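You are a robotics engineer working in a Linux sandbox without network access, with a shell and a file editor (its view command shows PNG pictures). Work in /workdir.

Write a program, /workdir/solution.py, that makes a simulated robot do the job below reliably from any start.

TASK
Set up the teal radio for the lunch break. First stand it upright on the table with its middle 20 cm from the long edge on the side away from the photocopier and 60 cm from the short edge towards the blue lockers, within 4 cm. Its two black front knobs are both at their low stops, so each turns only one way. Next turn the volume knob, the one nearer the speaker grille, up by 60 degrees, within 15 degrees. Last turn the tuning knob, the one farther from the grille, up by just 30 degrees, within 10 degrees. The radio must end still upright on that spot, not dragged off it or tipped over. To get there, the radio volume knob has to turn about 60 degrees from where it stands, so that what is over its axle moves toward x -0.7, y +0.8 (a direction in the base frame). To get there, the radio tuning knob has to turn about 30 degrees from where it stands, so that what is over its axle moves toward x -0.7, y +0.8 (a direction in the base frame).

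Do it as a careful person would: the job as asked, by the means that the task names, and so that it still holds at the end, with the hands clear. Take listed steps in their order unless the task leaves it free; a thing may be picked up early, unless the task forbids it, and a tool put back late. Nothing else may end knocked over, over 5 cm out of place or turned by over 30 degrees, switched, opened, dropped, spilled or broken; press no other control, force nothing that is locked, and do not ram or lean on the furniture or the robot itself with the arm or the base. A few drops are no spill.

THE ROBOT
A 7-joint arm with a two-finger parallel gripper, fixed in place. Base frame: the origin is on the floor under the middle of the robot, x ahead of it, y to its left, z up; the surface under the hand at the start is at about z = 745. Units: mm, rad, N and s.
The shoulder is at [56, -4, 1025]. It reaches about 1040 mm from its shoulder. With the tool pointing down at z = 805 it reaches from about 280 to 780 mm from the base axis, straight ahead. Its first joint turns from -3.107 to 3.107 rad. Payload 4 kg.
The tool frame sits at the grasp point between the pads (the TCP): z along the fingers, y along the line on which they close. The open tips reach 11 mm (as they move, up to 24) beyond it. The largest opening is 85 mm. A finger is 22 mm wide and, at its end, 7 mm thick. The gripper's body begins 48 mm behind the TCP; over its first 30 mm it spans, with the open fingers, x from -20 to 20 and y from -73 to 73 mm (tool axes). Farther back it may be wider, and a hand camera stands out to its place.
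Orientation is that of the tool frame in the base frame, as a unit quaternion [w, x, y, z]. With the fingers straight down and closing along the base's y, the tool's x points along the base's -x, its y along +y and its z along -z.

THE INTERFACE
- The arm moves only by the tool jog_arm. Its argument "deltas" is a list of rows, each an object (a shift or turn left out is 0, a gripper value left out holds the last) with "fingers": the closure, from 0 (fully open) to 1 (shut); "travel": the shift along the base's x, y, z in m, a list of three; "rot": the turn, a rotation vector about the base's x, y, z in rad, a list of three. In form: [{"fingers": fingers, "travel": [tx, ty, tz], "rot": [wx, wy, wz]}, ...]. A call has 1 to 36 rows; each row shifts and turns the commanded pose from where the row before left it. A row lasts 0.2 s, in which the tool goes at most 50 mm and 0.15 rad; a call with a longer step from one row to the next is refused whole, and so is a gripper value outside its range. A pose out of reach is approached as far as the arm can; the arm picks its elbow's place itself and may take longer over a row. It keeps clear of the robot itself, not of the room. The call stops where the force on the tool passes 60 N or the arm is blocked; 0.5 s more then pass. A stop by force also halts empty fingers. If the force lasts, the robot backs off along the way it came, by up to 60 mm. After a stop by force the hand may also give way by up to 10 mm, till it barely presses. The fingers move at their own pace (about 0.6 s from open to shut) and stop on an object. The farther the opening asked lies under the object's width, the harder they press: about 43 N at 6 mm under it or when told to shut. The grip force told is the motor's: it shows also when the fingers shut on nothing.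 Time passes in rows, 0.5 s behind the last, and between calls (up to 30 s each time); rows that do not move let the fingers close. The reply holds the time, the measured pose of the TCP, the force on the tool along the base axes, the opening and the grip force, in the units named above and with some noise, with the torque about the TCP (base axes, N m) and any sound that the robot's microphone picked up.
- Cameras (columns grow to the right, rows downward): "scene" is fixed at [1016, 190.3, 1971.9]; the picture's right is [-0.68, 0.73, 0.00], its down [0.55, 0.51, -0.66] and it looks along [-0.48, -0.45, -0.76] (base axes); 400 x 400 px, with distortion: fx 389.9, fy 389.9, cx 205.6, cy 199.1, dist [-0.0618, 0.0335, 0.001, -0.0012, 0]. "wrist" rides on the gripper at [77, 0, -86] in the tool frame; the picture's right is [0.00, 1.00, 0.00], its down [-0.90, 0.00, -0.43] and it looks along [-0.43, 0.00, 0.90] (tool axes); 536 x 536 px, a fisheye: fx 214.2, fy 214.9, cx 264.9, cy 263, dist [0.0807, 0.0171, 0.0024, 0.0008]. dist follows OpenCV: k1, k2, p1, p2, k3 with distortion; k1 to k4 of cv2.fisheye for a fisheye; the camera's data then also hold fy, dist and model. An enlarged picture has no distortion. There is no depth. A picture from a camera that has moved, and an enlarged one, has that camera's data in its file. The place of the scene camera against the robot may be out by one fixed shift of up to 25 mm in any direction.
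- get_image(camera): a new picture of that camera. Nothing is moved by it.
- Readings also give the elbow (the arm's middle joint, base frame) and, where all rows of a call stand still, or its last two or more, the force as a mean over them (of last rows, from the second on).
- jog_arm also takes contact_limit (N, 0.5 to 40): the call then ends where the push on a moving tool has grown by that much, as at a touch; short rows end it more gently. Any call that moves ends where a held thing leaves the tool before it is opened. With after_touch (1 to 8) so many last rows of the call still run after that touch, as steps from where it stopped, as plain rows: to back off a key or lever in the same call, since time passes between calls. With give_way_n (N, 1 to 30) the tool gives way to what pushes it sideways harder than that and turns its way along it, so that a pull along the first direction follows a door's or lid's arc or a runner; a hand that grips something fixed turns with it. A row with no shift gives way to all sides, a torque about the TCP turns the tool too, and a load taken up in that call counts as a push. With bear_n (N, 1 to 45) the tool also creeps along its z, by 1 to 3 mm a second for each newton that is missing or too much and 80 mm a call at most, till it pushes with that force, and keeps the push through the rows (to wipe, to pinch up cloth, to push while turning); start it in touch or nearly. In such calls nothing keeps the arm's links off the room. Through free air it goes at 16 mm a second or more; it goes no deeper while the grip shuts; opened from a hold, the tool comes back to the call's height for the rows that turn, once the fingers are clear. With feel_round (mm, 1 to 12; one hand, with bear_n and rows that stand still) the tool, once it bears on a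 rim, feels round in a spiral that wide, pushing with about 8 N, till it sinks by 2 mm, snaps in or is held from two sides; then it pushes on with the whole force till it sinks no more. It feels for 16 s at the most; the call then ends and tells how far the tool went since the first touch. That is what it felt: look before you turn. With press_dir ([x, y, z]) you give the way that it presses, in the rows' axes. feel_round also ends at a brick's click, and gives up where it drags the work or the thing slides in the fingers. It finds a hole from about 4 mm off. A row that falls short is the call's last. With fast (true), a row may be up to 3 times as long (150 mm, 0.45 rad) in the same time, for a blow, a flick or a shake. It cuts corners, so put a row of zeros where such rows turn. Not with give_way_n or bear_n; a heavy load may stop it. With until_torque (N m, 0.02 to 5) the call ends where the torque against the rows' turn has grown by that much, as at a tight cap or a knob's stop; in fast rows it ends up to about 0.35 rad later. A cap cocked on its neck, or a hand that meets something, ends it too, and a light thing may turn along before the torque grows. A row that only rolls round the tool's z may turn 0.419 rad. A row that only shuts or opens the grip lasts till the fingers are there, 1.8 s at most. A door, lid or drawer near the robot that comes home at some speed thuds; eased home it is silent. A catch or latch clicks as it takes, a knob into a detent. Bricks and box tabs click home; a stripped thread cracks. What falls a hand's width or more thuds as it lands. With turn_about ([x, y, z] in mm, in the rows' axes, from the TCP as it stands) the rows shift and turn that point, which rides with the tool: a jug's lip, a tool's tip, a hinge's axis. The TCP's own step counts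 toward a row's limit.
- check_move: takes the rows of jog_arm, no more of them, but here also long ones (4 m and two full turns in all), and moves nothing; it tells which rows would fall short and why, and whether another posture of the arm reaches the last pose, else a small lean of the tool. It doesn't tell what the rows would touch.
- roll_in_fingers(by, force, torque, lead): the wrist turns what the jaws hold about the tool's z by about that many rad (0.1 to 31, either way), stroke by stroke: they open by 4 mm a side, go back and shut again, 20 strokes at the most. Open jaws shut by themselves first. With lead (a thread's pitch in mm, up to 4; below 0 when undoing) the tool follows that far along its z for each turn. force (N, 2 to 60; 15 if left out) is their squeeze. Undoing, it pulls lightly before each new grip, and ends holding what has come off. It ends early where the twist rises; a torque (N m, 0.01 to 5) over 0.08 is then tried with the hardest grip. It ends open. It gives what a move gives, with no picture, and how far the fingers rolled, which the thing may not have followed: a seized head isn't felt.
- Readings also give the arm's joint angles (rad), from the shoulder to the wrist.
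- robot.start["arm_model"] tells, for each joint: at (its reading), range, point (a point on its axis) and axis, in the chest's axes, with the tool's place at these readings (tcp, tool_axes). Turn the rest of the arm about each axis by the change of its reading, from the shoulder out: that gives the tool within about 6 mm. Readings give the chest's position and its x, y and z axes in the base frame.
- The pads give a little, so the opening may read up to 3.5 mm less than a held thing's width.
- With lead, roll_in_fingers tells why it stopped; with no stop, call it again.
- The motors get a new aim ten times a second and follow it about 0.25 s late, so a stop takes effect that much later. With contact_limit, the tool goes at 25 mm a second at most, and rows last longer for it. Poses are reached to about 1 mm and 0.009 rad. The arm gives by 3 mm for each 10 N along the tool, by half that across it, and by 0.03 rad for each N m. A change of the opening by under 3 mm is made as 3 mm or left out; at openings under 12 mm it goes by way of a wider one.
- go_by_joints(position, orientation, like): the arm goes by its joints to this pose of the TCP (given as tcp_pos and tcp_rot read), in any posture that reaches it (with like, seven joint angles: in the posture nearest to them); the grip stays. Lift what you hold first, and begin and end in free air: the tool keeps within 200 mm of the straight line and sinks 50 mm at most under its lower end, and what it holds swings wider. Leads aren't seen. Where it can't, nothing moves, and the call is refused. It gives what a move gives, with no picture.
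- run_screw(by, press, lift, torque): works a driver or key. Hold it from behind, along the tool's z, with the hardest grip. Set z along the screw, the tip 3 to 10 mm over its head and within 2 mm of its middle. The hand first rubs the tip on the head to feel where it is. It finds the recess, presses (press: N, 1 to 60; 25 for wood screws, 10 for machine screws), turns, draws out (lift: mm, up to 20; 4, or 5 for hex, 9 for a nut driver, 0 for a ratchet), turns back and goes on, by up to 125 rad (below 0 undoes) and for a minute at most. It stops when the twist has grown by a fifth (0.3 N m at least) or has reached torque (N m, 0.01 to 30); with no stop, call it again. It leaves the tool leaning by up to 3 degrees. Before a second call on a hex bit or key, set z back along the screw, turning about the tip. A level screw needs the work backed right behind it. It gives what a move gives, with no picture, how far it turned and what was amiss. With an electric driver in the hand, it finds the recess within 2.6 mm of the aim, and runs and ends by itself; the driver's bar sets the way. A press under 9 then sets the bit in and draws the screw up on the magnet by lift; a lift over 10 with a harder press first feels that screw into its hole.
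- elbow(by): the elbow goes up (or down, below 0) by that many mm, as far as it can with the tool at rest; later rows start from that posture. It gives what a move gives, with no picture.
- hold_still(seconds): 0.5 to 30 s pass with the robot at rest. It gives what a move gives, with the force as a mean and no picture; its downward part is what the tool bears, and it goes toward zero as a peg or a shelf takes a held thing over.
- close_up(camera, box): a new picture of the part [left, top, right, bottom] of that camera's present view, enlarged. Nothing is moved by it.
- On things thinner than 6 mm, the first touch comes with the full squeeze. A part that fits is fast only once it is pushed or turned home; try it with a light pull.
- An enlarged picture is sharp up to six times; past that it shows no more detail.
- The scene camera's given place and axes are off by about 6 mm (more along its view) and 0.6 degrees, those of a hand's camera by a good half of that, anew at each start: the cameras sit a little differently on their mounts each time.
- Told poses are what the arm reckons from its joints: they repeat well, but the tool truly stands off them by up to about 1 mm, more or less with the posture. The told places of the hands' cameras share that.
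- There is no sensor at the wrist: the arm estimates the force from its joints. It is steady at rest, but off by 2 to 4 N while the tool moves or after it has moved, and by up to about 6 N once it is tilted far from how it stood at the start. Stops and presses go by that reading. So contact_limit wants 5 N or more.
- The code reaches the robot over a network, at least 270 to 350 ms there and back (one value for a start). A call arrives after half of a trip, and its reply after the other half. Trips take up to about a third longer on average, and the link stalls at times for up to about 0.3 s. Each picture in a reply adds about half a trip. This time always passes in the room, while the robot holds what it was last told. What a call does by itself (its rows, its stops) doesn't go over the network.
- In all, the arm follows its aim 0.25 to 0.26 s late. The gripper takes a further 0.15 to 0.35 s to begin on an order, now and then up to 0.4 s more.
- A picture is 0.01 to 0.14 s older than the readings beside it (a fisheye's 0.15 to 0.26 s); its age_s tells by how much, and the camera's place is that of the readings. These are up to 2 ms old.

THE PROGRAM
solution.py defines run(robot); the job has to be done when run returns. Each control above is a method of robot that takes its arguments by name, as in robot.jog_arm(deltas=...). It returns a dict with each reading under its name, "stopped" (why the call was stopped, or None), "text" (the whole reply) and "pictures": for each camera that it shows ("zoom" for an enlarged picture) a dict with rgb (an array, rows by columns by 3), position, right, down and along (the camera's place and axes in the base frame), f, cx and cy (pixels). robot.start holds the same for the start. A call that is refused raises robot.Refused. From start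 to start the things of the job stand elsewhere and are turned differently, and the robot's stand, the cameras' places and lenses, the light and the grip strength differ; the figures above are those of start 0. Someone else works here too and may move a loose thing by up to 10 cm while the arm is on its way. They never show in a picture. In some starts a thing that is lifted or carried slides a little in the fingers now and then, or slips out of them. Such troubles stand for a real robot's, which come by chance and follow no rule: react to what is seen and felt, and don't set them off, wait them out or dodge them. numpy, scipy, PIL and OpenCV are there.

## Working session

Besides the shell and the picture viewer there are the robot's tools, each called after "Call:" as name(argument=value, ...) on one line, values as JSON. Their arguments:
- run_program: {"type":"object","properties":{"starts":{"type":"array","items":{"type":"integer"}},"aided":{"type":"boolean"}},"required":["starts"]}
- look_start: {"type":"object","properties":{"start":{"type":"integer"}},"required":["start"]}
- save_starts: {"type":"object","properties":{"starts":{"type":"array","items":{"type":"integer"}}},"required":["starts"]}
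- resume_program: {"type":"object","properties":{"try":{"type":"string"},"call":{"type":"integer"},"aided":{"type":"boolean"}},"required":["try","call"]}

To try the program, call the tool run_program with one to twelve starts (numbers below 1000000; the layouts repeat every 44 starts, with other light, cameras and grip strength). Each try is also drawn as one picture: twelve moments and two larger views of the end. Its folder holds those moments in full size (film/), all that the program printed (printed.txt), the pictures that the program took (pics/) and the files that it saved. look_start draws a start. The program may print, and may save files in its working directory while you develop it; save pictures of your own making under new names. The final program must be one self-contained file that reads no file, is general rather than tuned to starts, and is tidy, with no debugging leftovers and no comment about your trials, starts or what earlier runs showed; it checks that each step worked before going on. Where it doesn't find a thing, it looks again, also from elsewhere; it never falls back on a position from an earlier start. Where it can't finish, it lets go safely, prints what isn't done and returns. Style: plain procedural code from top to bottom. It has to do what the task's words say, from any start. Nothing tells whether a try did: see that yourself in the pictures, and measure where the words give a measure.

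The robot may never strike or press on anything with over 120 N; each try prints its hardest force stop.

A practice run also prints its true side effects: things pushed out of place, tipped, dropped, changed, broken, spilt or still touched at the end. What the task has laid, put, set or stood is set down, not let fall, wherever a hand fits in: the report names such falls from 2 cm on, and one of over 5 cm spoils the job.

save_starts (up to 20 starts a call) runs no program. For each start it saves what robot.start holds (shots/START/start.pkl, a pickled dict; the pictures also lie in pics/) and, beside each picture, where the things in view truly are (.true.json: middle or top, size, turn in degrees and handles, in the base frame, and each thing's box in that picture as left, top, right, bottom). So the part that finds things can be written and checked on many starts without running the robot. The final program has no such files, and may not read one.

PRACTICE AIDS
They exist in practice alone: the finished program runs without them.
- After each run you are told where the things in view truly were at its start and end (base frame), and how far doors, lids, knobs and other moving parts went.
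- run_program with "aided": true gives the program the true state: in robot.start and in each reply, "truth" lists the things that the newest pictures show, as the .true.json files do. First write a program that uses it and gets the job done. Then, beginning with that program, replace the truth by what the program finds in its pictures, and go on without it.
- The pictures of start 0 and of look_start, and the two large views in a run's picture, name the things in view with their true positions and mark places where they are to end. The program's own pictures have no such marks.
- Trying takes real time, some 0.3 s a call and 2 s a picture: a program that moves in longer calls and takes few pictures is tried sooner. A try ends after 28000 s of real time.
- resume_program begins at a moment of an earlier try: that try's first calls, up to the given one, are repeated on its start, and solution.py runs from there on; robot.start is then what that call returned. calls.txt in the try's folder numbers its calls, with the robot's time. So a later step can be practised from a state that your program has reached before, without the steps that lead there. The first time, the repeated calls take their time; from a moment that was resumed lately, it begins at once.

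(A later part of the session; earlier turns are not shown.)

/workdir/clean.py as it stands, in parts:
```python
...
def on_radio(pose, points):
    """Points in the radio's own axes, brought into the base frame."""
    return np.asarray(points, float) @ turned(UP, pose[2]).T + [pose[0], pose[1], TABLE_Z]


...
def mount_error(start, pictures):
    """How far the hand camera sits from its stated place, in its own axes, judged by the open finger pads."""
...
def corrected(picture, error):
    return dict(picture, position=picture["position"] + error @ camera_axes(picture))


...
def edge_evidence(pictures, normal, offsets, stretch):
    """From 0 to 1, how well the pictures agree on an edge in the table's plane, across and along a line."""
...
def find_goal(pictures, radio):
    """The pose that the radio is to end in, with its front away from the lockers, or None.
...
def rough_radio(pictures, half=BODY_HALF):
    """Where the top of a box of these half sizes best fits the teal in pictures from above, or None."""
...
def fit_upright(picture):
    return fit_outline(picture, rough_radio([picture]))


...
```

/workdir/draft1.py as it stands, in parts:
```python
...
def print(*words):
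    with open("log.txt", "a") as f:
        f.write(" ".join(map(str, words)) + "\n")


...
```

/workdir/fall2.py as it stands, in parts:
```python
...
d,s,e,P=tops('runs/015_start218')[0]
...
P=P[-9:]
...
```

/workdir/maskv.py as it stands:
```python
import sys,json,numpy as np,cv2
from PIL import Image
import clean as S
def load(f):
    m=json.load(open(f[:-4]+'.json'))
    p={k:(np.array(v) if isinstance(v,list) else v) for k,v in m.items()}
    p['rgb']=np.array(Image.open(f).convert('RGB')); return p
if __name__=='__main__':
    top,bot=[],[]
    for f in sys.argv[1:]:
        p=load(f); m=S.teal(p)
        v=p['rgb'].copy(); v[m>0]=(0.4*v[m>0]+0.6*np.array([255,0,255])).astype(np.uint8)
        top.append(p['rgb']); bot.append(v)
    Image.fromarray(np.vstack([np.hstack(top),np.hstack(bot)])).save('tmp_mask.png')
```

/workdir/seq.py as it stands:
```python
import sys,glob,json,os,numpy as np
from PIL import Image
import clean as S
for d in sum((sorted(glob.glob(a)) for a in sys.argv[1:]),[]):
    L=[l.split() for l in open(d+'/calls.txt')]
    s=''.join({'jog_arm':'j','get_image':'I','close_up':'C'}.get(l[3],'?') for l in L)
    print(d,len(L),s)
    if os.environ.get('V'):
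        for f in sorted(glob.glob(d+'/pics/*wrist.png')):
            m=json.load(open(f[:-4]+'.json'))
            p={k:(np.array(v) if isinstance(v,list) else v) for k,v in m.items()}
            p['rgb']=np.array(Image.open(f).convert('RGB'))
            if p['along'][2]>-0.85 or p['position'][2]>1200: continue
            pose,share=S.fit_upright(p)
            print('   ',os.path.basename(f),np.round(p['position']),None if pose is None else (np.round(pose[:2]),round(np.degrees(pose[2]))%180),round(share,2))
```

Call:
run_program(starts=[247,248,249,250,251,252,253,254,255,256,257,258])

```text
start 247: the program ran to its end; ended at 96 s after 60 calls; force stops 0; side effects: none; picture: runs/032_start247/film.png
truly, at the start (base frame, mm): radio middle [295.0, -494.0, 841.0], turned -47.0 degrees; lunch table top [100.0, -650.0, 745.0], turned -90.0 degrees; radio volume knob middle [293.0, -567.0, 801.0], turned to 0.0 degrees (shut 0.0, open 270.0); radio tuning knob middle [324.0, -601.0, 801.0], turned to 0.0 degrees (shut 0.0, open 270.0); empty lime can middle [500.0, -370.0, 806.0], turned -90.0 degrees; paper cup middle [570.0, -550.0, 790.0], turned -90.0 degrees
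truly, at the end (base frame, mm): radio middle [101.0, -457.0, 841.0], turned -89.0 degrees; lunch table top [100.0, -650.0, 745.0], turned -90.0 degrees; radio volume knob middle [50.0, -510.0, 801.0], turned to 59.5 degrees (shut 0.0, open 270.0); radio tuning knob middle [51.0, -556.0, 801.0], turned to 30.9 degrees (shut 0.0, open 270.0); pepper mill middle [180.0, -680.0, 835.0], turned -90.0 degrees; salt shaker middle [100.0, -670.0, 789.0], turned -90.0 degrees; sugar pourer middle [0.0, -690.0, 812.0], turned -90.0 degrees
truly, parts that move: radio volume knob turns from 0 (shut) to 270 (open) degrees: 0 at the start, 0 to 59.5 on the way, 59.5 at the end; radio tuning knob turns from 0 (shut) to 270 (open) degrees: 0 at the start, 0 to 30.9 on the way, 30.9 at the end; label maker j key slides from 0 (shut) to 2 (open) mm: -0 at the start, -0 to -0 on the way, -0 at the end; label maker k key slides from 0 (shut) to 2 (open) mm: -0 at the start, -0 to -0 on the way, -0 at the end; label maker l key slides from 0 (shut) to 2 (open) mm: -0 at the start, -0 to -0 on the way, -0 at the end; label maker v key slides from 0 (shut) to 2 (open) mm: -0 at the start, -0 to -0 on the way, -0 at the end; label maker b key slides from 0 (shut) to 2 (open) mm: -0 at the start, -0 to -0 on the way, -0 at the end; label maker c key slides from 0 (shut) to 2 (open) mm: -0 at the start, -0 to -0 on the way, -0 at the end
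The radio stands on its spot, with both knobs turned up.

start 248: the program ran to its end; ended at 97 s after 60 calls; force stops 0; side effects: none; picture: runs/032_start248/film.png
truly, at the start (base frame, mm): radio middle [353.0, -560.0, 841.0], turned -102.0 degrees; lunch table top [150.0, -600.0, 745.0], turned -90.0 degrees; radio volume knob middle [292.0, -601.0, 801.0], turned to 0.0 degrees (shut 0.0, open 270.0); radio tuning knob middle [282.0, -647.0, 801.0], turned to 0.0 degrees (shut 0.0, open 270.0); pepper mill middle [230.0, -630.0, 835.0], turned -90.0 degrees; salt shaker middle [150.0, -620.0, 789.0], turned -90.0 degrees; empty lime can middle [550.0, -320.0, 806.0], turned -90.0 degrees; sugar pourer middle [50.0, -640.0, 812.0], turned -90.0 degrees
truly, at the end (base frame, mm): radio middle [146.0, -402.0, 841.0], turned -91.0 degrees; lunch table top [150.0, -600.0, 745.0], turned -90.0 degrees; radio volume knob middle [94.0, -453.0, 801.0], turned to 59.9 degrees (shut 0.0, open 270.0); radio tuning knob middle [94.0, -500.0, 801.0], turned to 30.5 degrees (shut 0.0, open 270.0); pepper mill middle [230.0, -630.0, 835.0], turned -90.0 degrees; salt shaker middle [150.0, -620.0, 789.0], turned -90.0 degrees; sugar pourer middle [50.0, -640.0, 812.0], turned -90.0 degrees
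truly, parts that move: radio volume knob turns from 0 (shut) to 270 (open) degrees: 0 at the start, 0 to 60.1 on the way, 59.9 at the end; radio tuning knob turns from 0 (shut) to 270 (open) degrees: 0 at the start, 0 to 30.5 on the way, 30.5 at the end; label maker g key slides from 0 (shut) to 2 (open) mm: -0 at the start, -0 to -0 on the way, -0 at the end; label maker f key slides from 0 (shut) to 2 (open) mm: -0 at the start, -0 to -0 on the way, -0 at the end; label maker h key slides from 0 (shut) to 2 (open) mm: -0 at the start, -0 to -0 on the way, -0 at the end; label maker j key slides from 0 (shut) to 2 (open) mm: -0 at the start, -0 to -0 on the way, -0 at the end; label maker k key slides from 0 (shut) to 2 (open) mm: -0 at the start, -0 to -0 on the way, -0 at the end; label maker l key slides from 0 (shut) to 2 (open) mm: -0 at the start, -0 to -0 on the way, -0 at the end
The radio stands on its spot, with both knobs turned up.

start 249: the program ran to its end; ended at 90 s after 60 calls; force stops 0; side effects: none; picture: runs/032_start249/film.png
truly, at the start (base frame, mm): radio middle [279.0, -339.0, 841.0], turned -146.0 degrees; lunch table top [150.0, -650.0, 745.0], turned -90.0 degrees; radio volume knob middle [207.0, -325.0, 801.0], turned to 0.0 degrees (shut 0.0, open 270.0); radio tuning knob middle [168.0, -351.0, 801.0], turned to 0.0 degrees (shut 0.0, open 270.0); empty cherry can middle [-270.0, -350.0, 806.0], turned -40.0 degrees; label maker q key middle [-298.0, -425.0, 774.0], slid to -0.0 (shut 0.0, open 2.0); label maker w key middle [-298.0, -445.0, 774.0], slid to -0.0 (shut 0.0, open 2.0); label maker e key middle [-298.0, -465.0, 774.0], slid to -0.0 (shut 0.0, open 2.0); label maker r key middle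 [-298.0, -485.0, 774.0], slid to -0.0 (shut 0.0, open 2.0); label maker a key middle [-318.0, -435.0, 774.0], slid to -0.0 (shut 0.0, open 2.0); label maker s key middle [-318.0, -455.0, 774.0], slid to -0.0 (shut 0.0, open 2.0); label maker t key middle [-298.0, -505.0, 774.0], slid to -0.0 (shut 0.0, open 2.0); label maker d key middle [-318.0, -475.0, 774.0], slid to -0.0 (shut 0.0, open 2.0); label maker y key middle [-298.0, -525.0, 774.0], slid to -0.0 (shut 0.0, open 2.0); label maker f key middle [-318.0, -495.0, 774.0], slid to -0.0 (shut 0.0, open 2.0); label maker middle [-313.0, -515.0, 776.0], turned -90.0 degrees
truly, at the end (base frame, mm): radio middle [148.0, -452.0, 841.0], turned -91.0 degrees; lunch table top [150.0, -650.0, 745.0], turned -90.0 degrees; radio volume knob middle [96.0, -503.0, 801.0], turned to 60.3 degrees (shut 0.0, open 270.0); radio tuning knob middle [95.0, -550.0, 801.0], turned to 30.3 degrees (shut 0.0, open 270.0); pepper mill middle [230.0, -680.0, 835.0], turned -90.0 degrees; salt shaker middle [150.0, -670.0, 789.0], turned -90.0 degrees; sugar pourer middle [50.0, -690.0, 812.0], turned -90.0 degrees
truly, parts that move: radio volume knob turns from 0 (shut) to 270 (open) degrees: 0 at the start, 0 to 60.3 on the way, 60.3 at the end; radio tuning knob turns from 0 (shut) to 270 (open) degrees: 0 at the start, 0 to 30.3 on the way, 30.3 at the end; label maker q key slides from 0 (shut) to 2 (open) mm: -0 at the start, -0 to -0 on the way, -0 at the end; label maker w key slides from 0 (shut) to 2 (open) mm: -0 at the start, -0 to -0 on the way, -0 at the end; label maker e key slides from 0 (shut) to 2 (open) mm: -0 at the start, -0 to -0 on the way, -0 at the end; label maker r key slides from 0 (shut) to 2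 (open) mm: -0 at the start, -0 to -0 on the way, -0 at the end; label maker a key slides from 0 (shut) to 2 (open) mm: -0 at the start, -0 to -0 on the way, -0 at the end; label maker s key slides from 0 (shut) to 2 (open) mm: -0 at the start, -0 to -0 on the way, -0 at the end
The radio stands on its spot, with both knobs turned up.

start 250: the program ran to its end; ended at 102 s after 61 calls; force stops 0; side effects: none; picture: runs/032_start250/film.png
truly, at the start (base frame, mm): radio middle [373.0, -520.0, 841.0], turned -24.0 degrees; lunch table top [150.0, -650.0, 745.0], turned -90.0 degrees; radio volume knob middle [399.0, -588.0, 801.0], turned to 0.0 degrees (shut 0.0, open 270.0); radio tuning knob middle [442.0, -608.0, 801.0], turned to 0.0 degrees (shut 0.0, open 270.0); empty lime can middle [550.0, -370.0, 806.0], turned -90.0 degrees
truly, at the end (base frame, mm): radio middle [154.0, -446.0, 841.0], turned -91.0 degrees; lunch table top [150.0, -650.0, 745.0], turned -90.0 degrees; radio volume knob middle [102.0, -497.0, 801.0], turned to 60.2 degrees (shut 0.0, open 270.0); radio tuning knob middle [101.0, -544.0, 801.0], turned to 30.3 degrees (shut 0.0, open 270.0); pepper mill middle [230.0, -680.0, 835.0], turned -90.0 degrees; salt shaker middle [150.0, -670.0, 789.0], turned -90.0 degrees; sugar pourer middle [50.0, -690.0, 812.0], turned -90.0 degrees
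truly, parts that move: radio volume knob turns from 0 (shut) to 270 (open) degrees: 0 at the start, 0 to 60.2 on the way, 60.2 at the end; radio tuning knob turns from 0 (shut) to 270 (open) degrees: 0 at the start, 0 to 30.3 on the way, 30.3 at the end; label maker j key slides from 0 (shut) to 2 (open) mm: -0 at the start, -0 to -0 on the way, -0 at the end; label maker k key slides from 0 (shut) to 2 (open) mm: -0 at the start, -0 to -0 on the way, -0 at the end; label maker l key slides from 0 (shut) to 2 (open) mm: -0 at the start, -0 to -0 on the way, -0 at the end; label maker v key slides from 0 (shut) to 2 (open) mm: -0 at the start, -0 to -0 on the way, -0 at the end; label maker c key slides from 0 (shut) to 2 (open) mm: -0 at the start, -0 to -0 on the way, -0 at the end; label maker b key slides from 0 (shut) to 2 (open) mm: -0 at the start, -0 to -0 on the way, -0 at the end
The radio stands on its spot, with both knobs turned up.

start 251: the program ran to its end; ended at 335 s after 167 calls; force stops 0; side effects: none; picture: runs/032_start251/film.png
truly, at the start (base frame, mm): radio middle [438.0, -430.0, 841.0], turned -87.0 degrees; lunch table top [150.0, -650.0, 745.0], turned -90.0 degrees; radio volume knob middle [389.0, -485.0, 801.0], turned to 0.0 degrees (shut 0.0, open 270.0); radio tuning knob middle [392.0, -532.0, 801.0], turned to 0.0 degrees (shut 0.0, open 270.0); pepper mill middle [230.0, -680.0, 835.0], turned -90.0 degrees; salt shaker middle [150.0, -670.0, 789.0], turned -90.0 degrees; sugar pourer middle [50.0, -690.0, 812.0], turned -90.0 degrees; empty lime can middle [550.0, -370.0, 806.0], turned -90.0 degrees
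truly, at the end (base frame, mm): radio middle [-209.0, -448.0, 841.0], turned -91.0 degrees; lunch table top [150.0, -650.0, 745.0], turned -90.0 degrees; radio volume knob middle [-261.0, -500.0, 801.0], turned to 0.0 degrees (shut 0.0, open 270.0); radio tuning knob middle [-262.0, -547.0, 801.0], turned to 0.0 degrees (shut 0.0, open 270.0); label maker space key middle [-390.0, -513.0, 774.0], slid to -0.0 (shut 0.0, open 2.0); label maker v key middle [-366.0, -514.0, 774.0], slid to -0.0 (shut 0.0, open 2.0); label maker c key middle [-366.0, -494.0, 774.0], slid to -0.0 (shut 0.0, open 2.0); label maker b key middle [-366.0, -534.0, 774.0], slid to -0.0 (shut 0.0, open 2.0); label maker g key middle [-346.0, -514.0, 774.0], slid to -0.0 (shut 0.0, open 2.0); label maker x key middle [-365.0, -474.0, 774.0], slid to -0.0 (shut 0.0, open 2.0); label maker f key middle [-346.0, -494.0, 774.0], slid to -0.0 (shut 0.0, open 2.0); label maker h key middle [-346.0, -534.0, 774.0], slid to -0.0 (shut 0.0, open 2.0); label maker n key middle [-366.0, -554.0, 774.0], slid to -0.0 (shut 0.0, open 2.0); label maker d key middle [-345.0, -474.0, 774.0], slid to -0.0 (shut 0.0, open 2.0); label maker t key middle [-326.0, -504.0, 774.0], slid to -0.0 (shut 0.0, open 2.0); label maker z key middle [-365.0, -454.0, 774.0], slid to -0.0 (shut 0.0, open 2.0)
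truly, parts that move: radio volume knob turns from 0 (shut) to 270 (open) degrees: 0 at the start, 0 to 0 on the way, 0 at the end; radio tuning knob turns from 0 (shut) to 270 (open) degrees: 0 at the start, 0 to 0 on the way, 0 at the end; label maker w key slides from 0 (shut) to 2 (open) mm: -0 at the start, -0 to -0 on the way, -0 at the end; label maker e key slides from 0 (shut) to 2 (open) mm: -0 at the start, -0 to -0 on the way, -0 at the end; label maker q key slides from 0 (shut) to 2 (open) mm: -0 at the start, -0 to -0 on the way, -0 at the end; label maker r key slides from 0 (shut) to 2 (open) mm: -0 at the start, -0 to -0 on the way, -0 at the end; label maker t key slides from 0 (shut) to 2 (open) mm: -0 at the start, -0 to -0 on the way, -0 at the end; label maker y key slides from 0 (shut) to 2 (open) mm: -0 at the start, -0 to -0 on the way, -0 at the end
Not done: turning up the volume knob, turning up the tuning knob

start 252: the program ran to its end; ended at 124 s after 77 calls; force stops 0; side effects: none; picture: runs/032_start252/film.png
truly, at the start (base frame, mm): radio middle [183.0, -407.0, 841.0], turned 52.0 degrees; lunch table top [100.0, -700.0, 745.0], turned -90.0 degrees; radio volume knob middle [256.0, -397.0, 801.0], turned to 0.0 degrees (shut 0.0, open 270.0); radio tuning knob middle [285.0, -360.0, 801.0], turned to 0.0 degrees (shut 0.0, open 270.0); empty lime can middle [500.0, -420.0, 806.0], turned -90.0 degrees; paper cup middle [570.0, -600.0, 790.0], turned -90.0 degrees
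truly, at the end (base frame, mm): radio middle [102.0, -503.0, 841.0], turned -89.0 degrees; lunch table top [100.0, -700.0, 745.0], turned -90.0 degrees; radio volume knob middle [51.0, -556.0, 801.0], turned to 59.7 degrees (shut 0.0, open 270.0); radio tuning knob middle [51.0, -602.0, 801.0], turned to 30.5 degrees (shut 0.0, open 270.0); pepper mill middle [180.0, -730.0, 835.0], turned -90.0 degrees; salt shaker middle [100.0, -720.0, 789.0], turned -90.0 degrees; sugar pourer middle [0.0, -740.0, 812.0], turned -90.0 degrees
truly, parts that move: radio volume knob turns from 0 (shut) to 270 (open) degrees: 0 at the start, 0 to 59.8 on the way, 59.7 at the end; radio tuning knob turns from 0 (shut) to 270 (open) degrees: 0 at the start, 0 to 30.5 on the way, 30.5 at the end; label maker h key slides from 0 (shut) to 2 (open) mm: -0 at the start, -0 to -0 on the way, -0 at the end; label maker j key slides from 0 (shut) to 2 (open) mm: -0 at the start, -0 to -0 on the way, -0 at the end; label maker k key slides from 0 (shut) to 2 (open) mm: -0 at the start, -0 to -0 on the way, -0 at the end; label maker l key slides from 0 (shut) to 2 (open) mm: -0 at the start, -0 to -0 on the way, -0 at the end; label maker v key slides from 0 (shut) to 2 (open) mm: -0 at the start, -0 to -0 on the way, -0 at the end; label maker c key slides from 0 (shut) to 2 (open) mm: -0 at the start, -0 to -0 on the way, -0 at the end
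The radio stands on its spot, with both knobs turned up.

start 253: the program ran to its end; ended at 92 s after 60 calls; force stops 0; side effects: none; picture: runs/032_start253/film.png
truly, at the start (base frame, mm): radio middle [200.0, -405.0, 841.0], turned -65.0 degrees; lunch table top [150.0, -650.0, 745.0], turned -90.0 degrees; radio volume knob middle [176.0, -474.0, 801.0], turned to 0.0 degrees (shut 0.0, open 270.0); radio tuning knob middle [196.0, -516.0, 801.0], turned to 0.0 degrees (shut 0.0, open 270.0); empty cherry can middle [-270.0, -350.0, 806.0], turned -40.0 degrees; label maker e key middle [-298.0, -465.0, 774.0], slid to -0.0 (shut 0.0, open 2.0); label maker w key middle [-298.0, -445.0, 774.0], slid to -0.0 (shut 0.0, open 2.0); label maker r key middle [-298.0, -485.0, 774.0], slid to -0.0 (shut 0.0, open 2.0); label maker q key middle [-298.0, -425.0, 774.0], slid to -0.0 (shut 0.0, open 2.0); label maker t key middle [-298.0, -505.0, 774.0], slid to -0.0 (shut 0.0, open 2.0); label maker y key middle [-298.0, -525.0, 774.0], slid to -0.0 (shut 0.0, open 2.0); label maker middle [-313.0, -515.0, 776.0], turned -90.0 degrees; label maker u key middle [-298.0, -545.0, 774.0], slid to -0.0 (shut 0.0, open 2.0); label maker s key middle [-318.0, -455.0, 774.0], slid to -0.0 (shut 0.0, open 2.0); label maker d key middle [-318.0, -475.0, 774.0], slid to -0.0 (shut 0.0, open 2.0); label maker a key middle [-318.0, -435.0, 774.0], slid to -0.0 (shut 0.0, open 2.0)
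truly, at the end (base frame, mm): radio middle [148.0, -450.0, 841.0], turned -90.0 degrees; lunch table top [150.0, -650.0, 745.0], turned -90.0 degrees; radio volume knob middle [96.0, -502.0, 801.0], turned to 60.9 degrees (shut 0.0, open 270.0); radio tuning knob middle [96.0, -549.0, 801.0], turned to 30.5 degrees (shut 0.0, open 270.0); pepper mill middle [230.0, -680.0, 835.0], turned -90.0 degrees; salt shaker middle [150.0, -670.0, 789.0], turned -90.0 degrees; sugar pourer middle [50.0, -690.0, 812.0], turned -90.0 degrees
truly, parts that move: radio volume knob turns from 0 (shut) to 270 (open) degrees: 0 at the start, 0 to 61 on the way, 60.9 at the end; radio tuning knob turns from 0 (shut) to 270 (open) degrees: 0 at the start, 0 to 30.5 on the way, 30.5 at the end; label maker e key slides from 0 (shut) to 2 (open) mm: -0 at the start, -0 to -0 on the way, -0 at the end; label maker w key slides from 0 (shut) to 2 (open) mm: -0 at the start, -0 to -0 on the way, -0 at the end; label maker r key slides from 0 (shut) to 2 (open) mm: -0 at the start, -0 to -0 on the way, -0 at the end; label maker q key slides from 0 (shut) to 2 (open) mm: -0 at the start, -0 to -0 on the way, -0 at the end; label maker t key slides from 0 (shut) to 2 (open) mm: -0 at the start, -0 to -0 on the way, -0 at the end; label maker y key slides from 0 (shut) to 2 (open) mm: -0 at the start, -0 to -0 on the way, -0 at the end
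The radio stands on its spot, with both knobs turned up.

start 254: the program ran to its end; ended at 91 s after 60 calls; force stops 0; side effects: none; picture: runs/032_start254/film.png
truly, at the start (base frame, mm): radio middle [349.0, -448.0, 841.0], turned -145.0 degrees; lunch table top [200.0, -700.0, 745.0], turned -90.0 degrees; radio volume knob middle [277.0, -436.0, 801.0], turned to 0.0 degrees (shut 0.0, open 270.0); radio tuning knob middle [238.0, -463.0, 801.0], turned to 0.0 degrees (shut 0.0, open 270.0); empty cherry can middle [-220.0, -400.0, 806.0], turned -40.0 degrees; sugar pourer middle [100.0, -740.0, 812.0], turned -90.0 degrees; label maker q key middle [-248.0, -475.0, 774.0], slid to -0.0 (shut 0.0, open 2.0); label maker w key middle [-248.0, -495.0, 774.0], slid to -0.0 (shut 0.0, open 2.0); label maker e key middle [-248.0, -515.0, 774.0], slid to -0.0 (shut 0.0, open 2.0); label maker r key middle [-248.0, -535.0, 774.0], slid to -0.0 (shut 0.0, open 2.0); salt shaker middle [200.0, -720.0, 789.0], turned -90.0 degrees; label maker t key middle [-248.0, -555.0, 774.0], slid to -0.0 (shut 0.0, open 2.0); label maker a key middle [-268.0, -485.0, 774.0], slid to -0.0 (shut 0.0, open 2.0); label maker y key middle [-248.0, -575.0, 774.0], slid to -0.0 (shut 0.0, open 2.0); label maker s key middle [-268.0, -505.0, 774.0], slid to -0.0 (shut 0.0, open 2.0); label maker middle [-263.0, -565.0, 776.0], turned -90.0 degrees
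truly, at the end (base frame, mm): radio middle [194.0, -505.0, 841.0], turned -89.0 degrees; lunch table top [200.0, -700.0, 745.0], turned -90.0 degrees; radio volume knob middle [143.0, -558.0, 801.0], turned to 60.0 degrees (shut 0.0, open 270.0); radio tuning knob middle [144.0, -605.0, 801.0], turned to 30.6 degrees (shut 0.0, open 270.0); pepper mill middle [280.0, -730.0, 835.0], turned -90.0 degrees; salt shaker middle [200.0, -720.0, 789.0], turned -90.0 degrees; sugar pourer middle [100.0, -740.0, 812.0], turned -90.0 degrees
truly, parts that move: radio volume knob turns from 0 (shut) to 270 (open) degrees: 0 at the start, 0 to 60 on the way, 60 at the end; radio tuning knob turns from 0 (shut) to 270 (open) degrees: 0 at the start, 0 to 30.7 on the way, 30.6 at the end; label maker q key slides from 0 (shut) to 2 (open) mm: -0 at the start, -0 to -0 on the way, -0 at the end; label maker w key slides from 0 (shut) to 2 (open) mm: -0 at the start, -0 to -0 on the way, -0 at the end; label maker e key slides from 0 (shut) to 2 (open) mm: -0 at the start, -0 to -0 on the way, -0 at the end; label maker r key slides from 0 (shut) to 2 (open) mm: -0 at the start, -0 to -0 on the way, -0 at the end; label maker t key slides from 0 (shut) to 2 (open) mm: -0 at the start, -0 to -0 on the way, -0 at the end; label maker a key slides from 0 (shut) to 2 (open) mm: -0 at the start, -0 to -0 on the way, -0 at the end
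The radio stands on its spot, with both knobs turned up.

start 255: the program ran to its end; ended at 103 s after 64 calls; force stops 0; side effects: none; picture: runs/032_start255/film.png
truly, at the start (base frame, mm): radio middle [338.0, -529.0, 841.0], turned 93.0 degrees; lunch table top [100.0, -700.0, 745.0], turned -90.0 degrees; radio volume knob middle [387.0, -474.0, 801.0], turned to 0.0 degrees (shut 0.0, open 270.0); radio tuning knob middle [385.0, -428.0, 801.0], turned to 0.0 degrees (shut 0.0, open 270.0); empty lime can middle [500.0, -420.0, 806.0], turned -90.0 degrees; pepper mill middle [180.0, -730.0, 835.0], turned -90.0 degrees; salt shaker middle [100.0, -720.0, 789.0], turned -90.0 degrees; sugar pourer middle [0.0, -740.0, 812.0], turned -90.0 degrees
truly, at the end (base frame, mm): radio middle [97.0, -496.0, 841.0], turned -91.0 degrees; lunch table top [100.0, -700.0, 745.0], turned -90.0 degrees; radio volume knob middle [44.0, -547.0, 801.0], turned to 60.3 degrees (shut 0.0, open 270.0); radio tuning knob middle [43.0, -594.0, 801.0], turned to 30.3 degrees (shut 0.0, open 270.0); pepper mill middle [180.0, -730.0, 835.0], turned -90.0 degrees; salt shaker middle [100.0, -720.0, 789.0], turned -90.0 degrees; sugar pourer middle [0.0, -740.0, 812.0], turned -90.0 degrees
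truly, parts that move: radio volume knob turns from 0 (shut) to 270 (open) degrees: 0 at the start, 0 to 60.4 on the way, 60.3 at the end; radio tuning knob turns from 0 (shut) to 270 (open) degrees: 0 at the start, 0 to 30.3 on the way, 30.3 at the end; label maker k key slides from 0 (shut) to 2 (open) mm: -0 at the start, -0 to -0 on the way, -0 at the end; label maker l key slides from 0 (shut) to 2 (open) mm: -0 at the start, -0 to -0 on the way, -0 at the end; label maker v key slides from 0 (shut) to 2 (open) mm: -0 at the start, -0 to -0 on the way, -0 at the end; label maker c key slides from 0 (shut) to 2 (open) mm: -0 at the start, -0 to -0 on the way, -0 at the end; label maker b key slides from 0 (shut) to 2 (open) mm: -0 at the start, -0 to -0 on the way, -0 at the end; label maker x key slides from 0 (shut) to 2 (open) mm: -0 at the start, -0 to -0 on the way, -0 at the end
The radio stands on its spot, with both knobs turned up.

start 256: the program ran to its end; ended at 112 s after 63 calls; force stops 0; side effects: none; picture: runs/032_start256/film.png
truly, at the start (base frame, mm): radio middle [373.0, -411.0, 841.0], turned 140.0 degrees; lunch table top [150.0, -650.0, 745.0], turned -90.0 degrees; radio volume knob middle [366.0, -339.0, 801.0], turned to 0.0 degrees (shut 0.0, open 270.0); radio tuning knob middle [330.0, -309.0, 801.0], turned to 0.0 degrees (shut 0.0, open 270.0); empty lime can middle [550.0, -370.0, 806.0], turned -90.0 degrees
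truly, at the end (base frame, mm): radio middle [156.0, -450.0, 841.0], turned -90.0 degrees; lunch table top [150.0, -650.0, 745.0], turned -90.0 degrees; radio volume knob middle [105.0, -502.0, 801.0], turned to 59.7 degrees (shut 0.0, open 270.0); radio tuning knob middle [105.0, -549.0, 801.0], turned to 30.1 degrees (shut 0.0, open 270.0); pepper mill middle [230.0, -680.0, 835.0], turned -90.0 degrees; salt shaker middle [150.0, -670.0, 789.0], turned -90.0 degrees; sugar pourer middle [50.0, -690.0, 812.0], turned -90.0 degrees
truly, parts that move: radio volume knob turns from 0 (shut) to 270 (open) degrees: 0 at the start, 0 to 59.8 on the way, 59.7 at the end; radio tuning knob turns from 0 (shut) to 270 (open) degrees: 0 at the start, 0 to 30.6 on the way, 30.1 at the end; label maker k key slides from 0 (shut) to 2 (open) mm: -0 at the start, -0 to -0 on the way, -0 at the end; label maker l key slides from 0 (shut) to 2 (open) mm: -0 at the start, -0 to -0 on the way, -0 at the end; label maker v key slides from 0 (shut) to 2 (open) mm: -0 at the start, -0 to -0 on the way, -0 at the end; label maker c key slides from 0 (shut) to 2 (open) mm: -0 at the start, -0 to -0 on the way, -0 at the end; label maker b key slides from 0 (shut) to 2 (open) mm: -0 at the start, -0 to -0 on the way, -0 at the end; label maker x key slides from 0 (shut) to 2 (open) mm: -0 at the start, -0 to -0 on the way, -0 at the end
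The radio stands on its spot, with both knobs turned up.

start 257: the program ran to its end; ended at 103 s after 61 calls; force stops 0; side effects: none; picture: runs/032_start257/film.png
truly, at the start (base frame, mm): radio middle [167.0, -294.0, 841.0], turned 19.0 degrees; lunch table top [100.0, -600.0, 745.0], turned -90.0 degrees; radio volume knob middle [233.0, -326.0, 801.0], turned to 0.0 degrees (shut 0.0, open 270.0); radio tuning knob middle [277.0, -311.0, 801.0], turned to 0.0 degrees (shut 0.0, open 270.0); sugar pourer middle [0.0, -640.0, 812.0], turned -90.0 degrees; salt shaker middle [100.0, -620.0, 789.0], turned -90.0 degrees; empty cherry can middle [-320.0, -300.0, 806.0], turned -40.0 degrees; pepper mill middle [180.0, -630.0, 835.0], turned -90.0 degrees; label maker q key middle [-348.0, -375.0, 774.0], slid to -0.0 (shut 0.0, open 2.0); label maker w key middle [-348.0, -395.0, 774.0], slid to -0.0 (shut 0.0, open 2.0); label maker e key middle [-348.0, -415.0, 774.0], slid to -0.0 (shut 0.0, open 2.0); label maker r key middle [-348.0, -435.0, 774.0], slid to -0.0 (shut 0.0, open 2.0)
truly, at the end (base frame, mm): radio middle [95.0, -399.0, 841.0], turned -91.0 degrees; lunch table top [100.0, -600.0, 745.0], turned -90.0 degrees; radio volume knob middle [42.0, -450.0, 801.0], turned to 59.7 degrees (shut 0.0, open 270.0); radio tuning knob middle [41.0, -497.0, 801.0], turned to 30.4 degrees (shut 0.0, open 270.0); pepper mill middle [180.0, -630.0, 835.0], turned -90.0 degrees; salt shaker middle [100.0, -620.0, 789.0], turned -90.0 degrees; sugar pourer middle [0.0, -640.0, 812.0], turned -90.0 degrees
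truly, parts that move: radio volume knob turns from 0 (shut) to 270 (open) degrees: 0 at the start, 0 to 59.7 on the way, 59.7 at the end; radio tuning knob turns from 0 (shut) to 270 (open) degrees: 0 at the start, 0 to 30.4 on the way, 30.4 at the end; label maker q key slides from 0 (shut) to 2 (open) mm: -0 at the start, -0 to -0 on the way, -0 at the end; label maker w key slides from 0 (shut) to 2 (open) mm: -0 at the start, -0 to -0 on the way, -0 at the end; label maker e key slides from 0 (shut) to 2 (open) mm: -0 at the start, -0 to -0 on the way, -0 at the end; label maker r key slides from 0 (shut) to 2 (open) mm: -0 at the start, -0 to -0 on the way, -0 at the end; label maker g key slides from 0 (shut) to 2 (open) mm: -0 at the start, -0 to -0 on the way, -0 at the end; label maker f key slides from 0 (shut) to 2 (open) mm: -0 at the start, -0 to -0 on the way, -0 at the end
The radio stands on its spot, with both knobs turned up.

start 258: the program ran to its end; ended at 122 s after 75 calls; force stops 0; side effects: none; picture: runs/032_start258/film.png
truly, at the start (base frame, mm): radio middle [383.0, -512.0, 841.0], turned 162.0 degrees; lunch table top [200.0, -650.0, 745.0], turned -90.0 degrees; radio volume knob middle [350.0, -448.0, 801.0], turned to 0.0 degrees (shut 0.0, open 270.0); radio tuning knob middle [305.0, -433.0, 801.0], turned to 0.0 degrees (shut 0.0, open 270.0); empty lime can middle [600.0, -370.0, 806.0], turned -90.0 degrees
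truly, at the end (base frame, mm): radio middle [205.0, -451.0, 841.0], turned -91.0 degrees; lunch table top [200.0, -650.0, 745.0], turned -90.0 degrees; radio volume knob middle [152.0, -501.0, 801.0], turned to 59.8 degrees (shut 0.0, open 270.0); radio tuning knob middle [151.0, -548.0, 801.0], turned to 31.1 degrees (shut 0.0, open 270.0); pepper mill middle [280.0, -680.0, 835.0], turned -90.0 degrees; salt shaker middle [200.0, -670.0, 789.0], turned -90.0 degrees; sugar pourer middle [100.0, -690.0, 812.0], turned -90.0 degrees
truly, parts that move: radio volume knob turns from 0 (shut) to 270 (open) degrees: 0 at the start, 0 to 59.8 on the way, 59.8 at the end; radio tuning knob turns from 0 (shut) to 270 (open) degrees: 0 at the start, 0 to 31.2 on the way, 31.1 at the end; label maker j key slides from 0 (shut) to 2 (open) mm: -0 at the start, -0 to -0 on the way, -0 at the end; label maker k key slides from 0 (shut) to 2 (open) mm: -0 at the start, -0 to -0 on the way, -0 at the end; label maker l key slides from 0 (shut) to 2 (open) mm: -0 at the start, -0 to -0 on the way, -0 at the end; label maker v key slides from 0 (shut) to 2 (open) mm: -0 at the start, -0 to -0 on the way, -0 at the end; label maker c key slides from 0 (shut) to 2 (open) mm: -0 at the start, -0 to -0 on the way, -0 at the end; label maker b key slides from 0 (shut) to 2 (open) mm: -0 at the start, -0 to -0 on the way, -0 at the end
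The radio stands on its spot, with both knobs turned up.
```

Call:
save_starts(starts=[247,248,249,250,251,252,253,254,255,256,257,258])

```text
shots/247: start.pkl, pics/000_scene.true.json, pics/000_wrist.true.json
shots/248: start.pkl, pics/000_scene.true.json, pics/000_wrist.true.json
shots/249: start.pkl, pics/000_scene.true.json, pics/000_wrist.true.json
shots/250: start.pkl, pics/000_scene.true.json, pics/000_wrist.true.json
shots/251: start.pkl, pics/000_scene.true.json, pics/000_wrist.true.json
shots/252: start.pkl, pics/000_scene.true.json, pics/000_wrist.true.json
shots/253: start.pkl, pics/000_scene.true.json, pics/000_wrist.true.json
shots/254: start.pkl, pics/000_scene.true.json, pics/000_wrist.true.json
shots/255: start.pkl, pics/000_scene.true.json, pics/000_wrist.true.json
shots/256: start.pkl, pics/000_scene.true.json, pics/000_wrist.true.json
shots/257: start.pkl, pics/000_scene.true.json, pics/000_wrist.true.json
shots/258: start.pkl, pics/000_scene.true.json, pics/000_wrist.true.json
```

```bash
cd /workdir; python seq.py 'runs/032_*'; cat > goalv.py <<'EOF'
import sys,glob,pickle,numpy as np,cv2
from PIL import Image
import clean as S
from maskv import load
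d=sys.argv[1]; n=d.split('start')[1]
start=pickle.load(open(f'shots/{n}/start.pkl','rb'))
fs=sorted(glob.glob(d+'/pics/*wrist.png'))
raw=[load(f) for f in fs[1:4]]
err=S.mount_error(start,raw); P=[S.corrected(p,err) for p in raw]
radio=S.rough_radio(P); print(radio)
oe=S.find_edge
def spy(*a):
    r=oe(*a); print('edge',a[1],a[2][[0,-1]],r); return r
S.find_edge=spy
print(S.find_goal(P,radio))
middle=S.on_radio(radio,[0,0,0]); stretch=middle[0]+np.arange(-480,900,8.0)
normal,offset=oe(P,S.AWAY_FROM_COPIER,np.arange(middle[1]-40,-60,2.0),stretch[:100])
pres=S.edge_evidence(P,normal,offset+np.arange(-16,17,2.0),stretch)[6:11].max(0)
print(np.median(pres[:100])); print(' '.join(f'{int(s)}:{p:.2f}' for s,p in zip(stretch[::3],pres[::3])))
Image.fromarray(np.hstack([p['rgb'] for p in P])).save('tmp_a.png')
EOF
python goalv.py runs/032_start251
```

```text
runs/032_start247 60 jjIjIjIjIjIjjIjjjjjjjjjIjIjICjICjjjjjjICjICjICjjjjjjICjICjjI
runs/032_start248 60 jIjIjIjIjIjjIjjjjjjjjjjIjIjICjICjjjjjjICjICjICjjjjjjICjICjjI
runs/032_start249 60 jIjIjIjIjIjjIjjjjjjjjjjIjIjICjICjjjjjjICjICjICjjjjjjICjICjjI
runs/032_start250 61 jjIjIjIjIjIjjIjjjjjjjjjjIjIjICjICjjjjjjICjICjICjjjjjjICjICjjI
runs/032_start251 167 jjIjIjIjIjIjIjjIjjjjjjjjjjjjjIjIjjjIjIjjjIjIjjjIjIjjjIjIjjjIjIjjjIjIjjjIjIjjjIjIjjjIjIjjjIjIjjjIjIjjjIjIjjjIjIjjjIjIjjjIjIjjjIjIjjjIjIjjjIjIjjjIjIjjjIjIjjjIjIjjjIjIjjj
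runs/032_start252 77 jjIjIjIjIjIjjIjjjjjjjjjIjIjIjjIjjjjjjjjjIjIjICjICjjjjjjICjICjICjjjjjjICjICjjI
runs/032_start253 60 jjIjIjIjIjIjjIjjjjjjjjjIjIjICjICjjjjjjICjICjICjjjjjjICjICjjI
runs/032_start254 60 jjIjIjIjIjIjjIjjjjjjjjjIjIjICjICjjjjjjICjICjICjjjjjjICjICjjI
runs/032_start255 64 jjIjIjIjIjIjjIjjjjjjjjjjjjjIjIjICjICjjjjjjICjICjICjjjjjjICjICjjI
runs/032_start256 63 jjjIjIjIjIjIjjIjjjjjjjjjjjIjIjICjICjjjjjjICjICjICjjjjjjICjICjjI
runs/032_start257 61 jIjIjIjIjIjjIjjjjjjjjjjjIjIjICjICjjjjjjICjICjICjjjjjjICjICjjI
runs/032_start258 75 jIjIjIjIjIjjIjjjjjjIjIjIjjIjjjjjjjjjjjIjIjICjICjjjjjjICjICjICjjjjjjICjICjjI
[ 436.         -432.            1.67551608]
edge [0. 1. 0.] [-472.  -62.] (array([0.00872654, 0.99996192, 0.        ]), np.float64(-252.92825950457237))
edge [1. 0. 0.] [484. 702.] None
None
0.9596997910593932
-44:1.01 -20:1.00 4:0.98 28:0.96 52:0.97 76:0.98 100:1.00 124:0.98 148:0.96 172:0.96 196:0.95 220:0.96 244:0.98 268:1.00 292:1.01 316:1.01 340:1.00 364:0.99 388:0.92 412:0.73 436:0.66 460:0.67 484:0.46 508:0.71 532:0.95 556:1.00 580:0.50 604:0.48 628:0.48 652:0.32 676:0.89 700:0.96 724:0.81 748:0.25 772:0.04 796:0.08 820:0.15 844:0.14 868:0.08 892:0.06 916:0.07 940:0.12 964:0.12 988:0.14 1012:0.14 1036:0.11 1060:0.15 1084:0.08 1108:0.23 1132:0.32 1156:0.19 1180:0.11 1204:0.12 1228:0.17 1252:0.24 1276:0.00 1300:0.00 1324:0.00
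```

View /workdir/tmp_a.png

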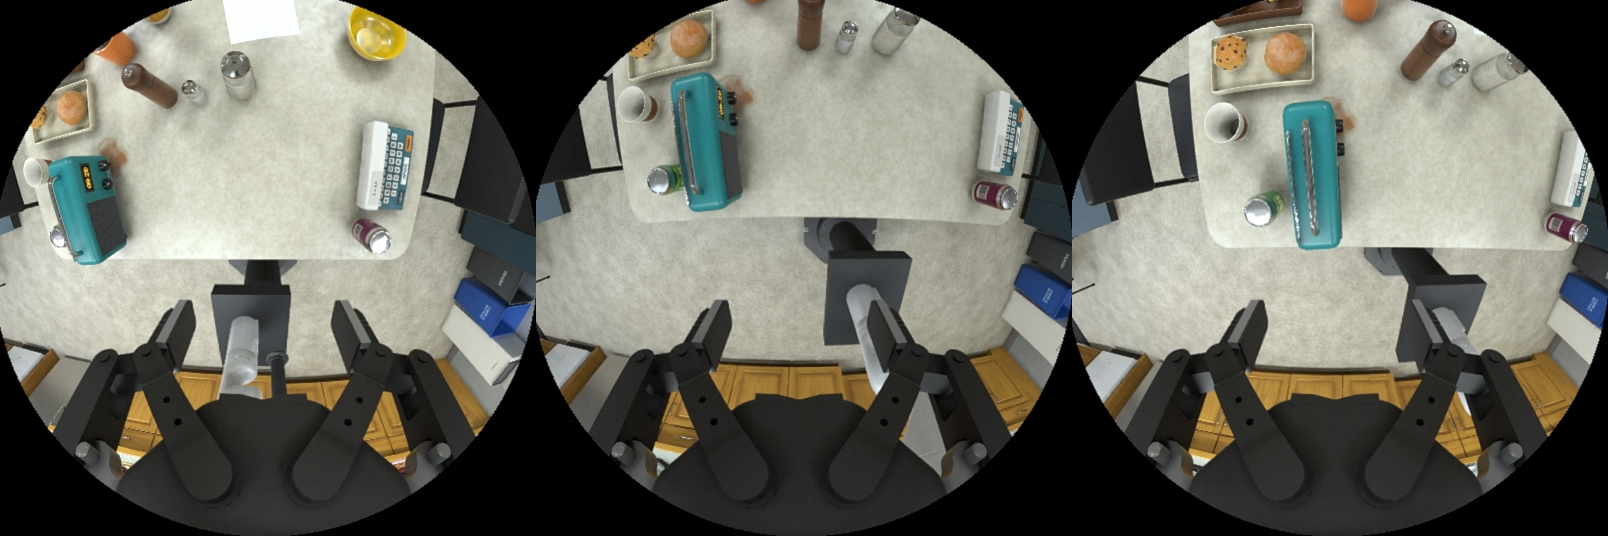

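View /workdir/runs/032_start251/film.png

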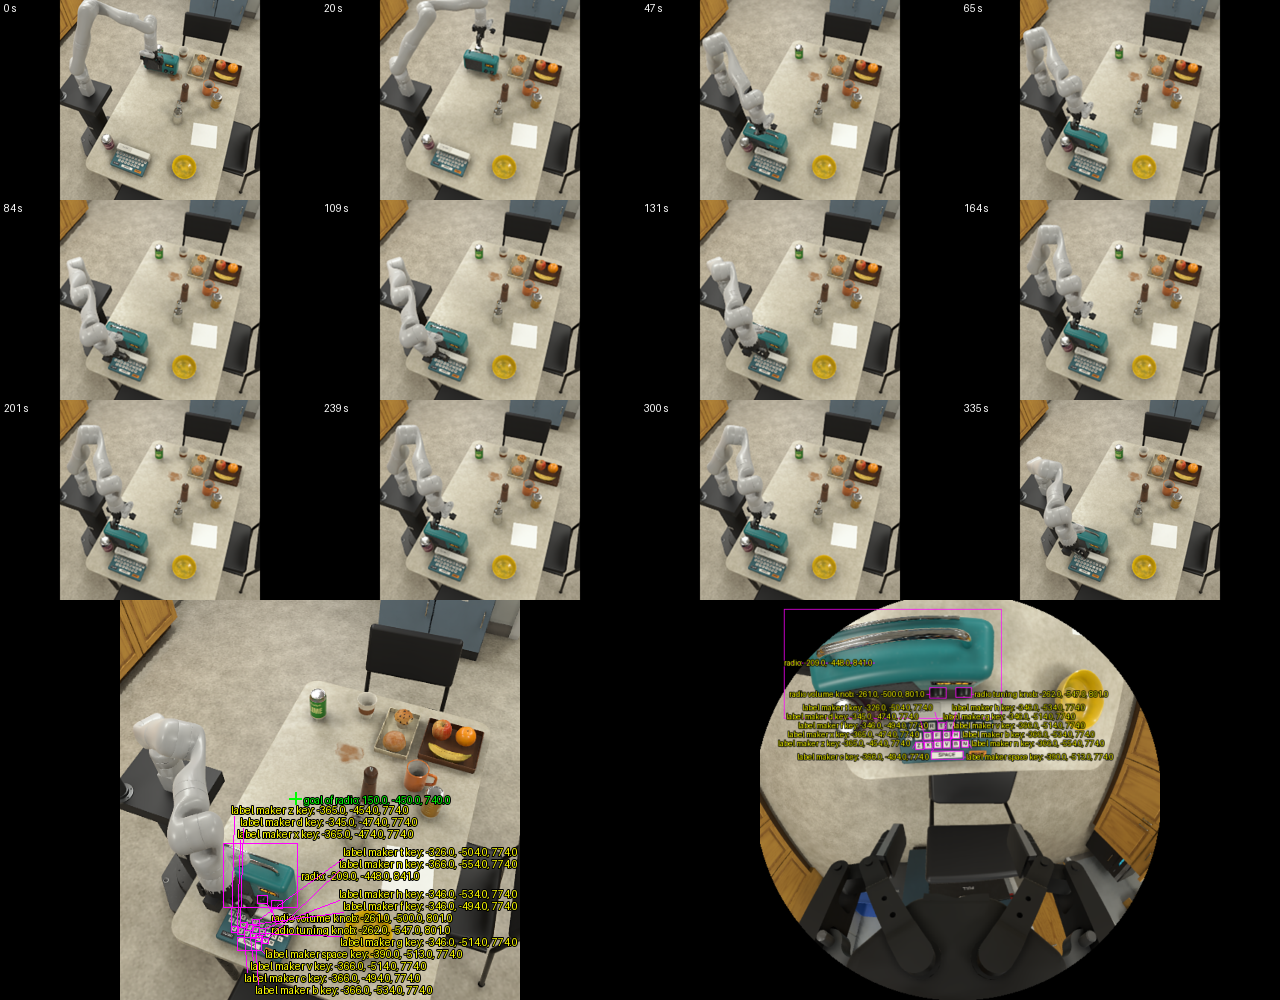

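```bash
cd /workdir; cat shots/251/pics/000_scene.true.json | head -c 700; echo; cat > mkset.py <<'EOF'
import glob,pickle,json,os,re,numpy as np
import clean as S
from maskv import load
from multiprocessing import Pool
def truth(n):
    T={}
    for cam in ('scene','wrist'):
        t=json.load(open(f'shots/{n}/pics/000_{cam}.true.json'))
        items=t if isinstance(t,list) else t.get('things',t)
        if isinstance(items,dict): items=[dict(v,name=k) for k,v in items.items() if isinstance(v,dict)]
        for it in items: T[it['name']]=it
    return T
if __name__=='__main__':
    print(truth(251).keys()); print(truth(251)['radio'])
EOF
python mkset.py
```

```text
{"time_s": 0.0, "things": [{"name": "radio", "centre": [438.0, -430.0, 841.0], "size": [260.0, 86.0, 192.0], "yaw": -87.0, "tilt": 0, "foot_top_z": [745.0, 937.0], "handles": [[438.0, -430.0, 929.0]], "box": [167, 102, 238, 151]}, {"name": "lunch table", "top": [150.0, -650.0, 745.0], "size": [720.0, 1100.0], "yaw": -90.0}, {"name": "radio volume knob", "centre": [389.0, -485.0, 801.0], "handles": [[388.0, -485.0, 801.0]], "moves": "turns", "axis": [1.0, 0.05, 0.0], "pivot": [398.0, -485.0, 801.0], "now": 0.0, "shut_open": [0.0, 270.0], "box": [208, 138, 216, 146]}, {"name": "radio tuning knob", "centre": [392.0, -532.0, 801.0], "handles": [[390.0, -532.0, 801.0]], "moves": "turns", "axis": 
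dict_keys(['radio', 'lunch table', 'radio volume knob', 'radio tuning knob', 'pepper mill', 'salt shaker', 'sugar pourer', 'empty lime can'])
{'name': 'radio', 'centre': [438.0, -430.0, 841.0], 'size': [260.0, 86.0, 192.0], 'yaw': -87.0, 'tilt': 0, 'foot_top_z': [745.0, 937.0], 'handles': [[438.0, -430.0, 929.0]], 'box': [197, 297, 351, 388]}
```

```bash
cd /workdir; cat >> mkset.py <<'EOF'
    tables={}
    for d in glob.glob('shots/*'):
        n=int(d.split('/')[1])
        try: T=truth(n)
        except FileNotFoundError: continue
        if 'lunch table' in T: tables.setdefault(n%44,set()).add(tuple(T['lunch table']['top'][:2]))
    print(len(tables),max(len(v) for v in tables.values()), [k for k in range(44) if k not in tables])
    D={}; mv=[]
    for d in sorted(glob.glob('runs/*')):
        n=int(d.split('start')[1])
        if n in D or not os.path.exists(f'shots/{n}/start.pkl'): continue
        fs=sorted(glob.glob(d+'/pics/*wrist.png'))
        if len(fs)<8: continue
        raw=[]
        for f in fs[1:]:
            p=load(f)
            if p['position'][2]<1200: break
            raw.append(p)
        if len(raw)<3 or abs(raw[2]['position'][0]-400)>10: continue
        start=pickle.load(open(f'shots/{n}/start.pkl','rb'))
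        err=S.mount_error(start,raw); P=[S.corrected(p,err) for p in raw]
        radio=S.rough_radio(P[-3:]); T=truth(n)
        if 'radio' in T: mv.append((round(float(np.hypot(*(S.fit_upright(S.corrected(load(fs[1+len(raw)]),err))[0][:2]-T['radio']['centre'][:2]))),1),n))
        D[n]=dict(P=P,radio=radio,table=np.array(list(tables[n%44])[0]) if n%44 in tables else None,run=d)
    print(len(D),[(n,len(v['P'])) for n,v in D.items() if len(v['P'])>3], sorted(mv)[-4:])
    pickle.dump(D,open('surveys.pkl','wb'))
EOF
OMP_NUM_THREADS=1 python mkset.py
```

```text
dict_keys(['radio', 'lunch table', 'radio volume knob', 'radio tuning knob', 'pepper mill', 'salt shaker', 'sugar pourer', 'empty lime can'])
{'name': 'radio', 'centre': [438.0, -430.0, 841.0], 'size': [260.0, 86.0, 192.0], 'yaw': -87.0, 'tilt': 0, 'foot_top_z': [745.0, 937.0], 'handles': [[438.0, -430.0, 929.0]], 'box': [197, 297, 351, 388]}
41 1 [2, 4, 20]
84 [(251, 4)] [(3.8, 224), (3.9, 217), (4.4, 215), (4.5, 214)]
```

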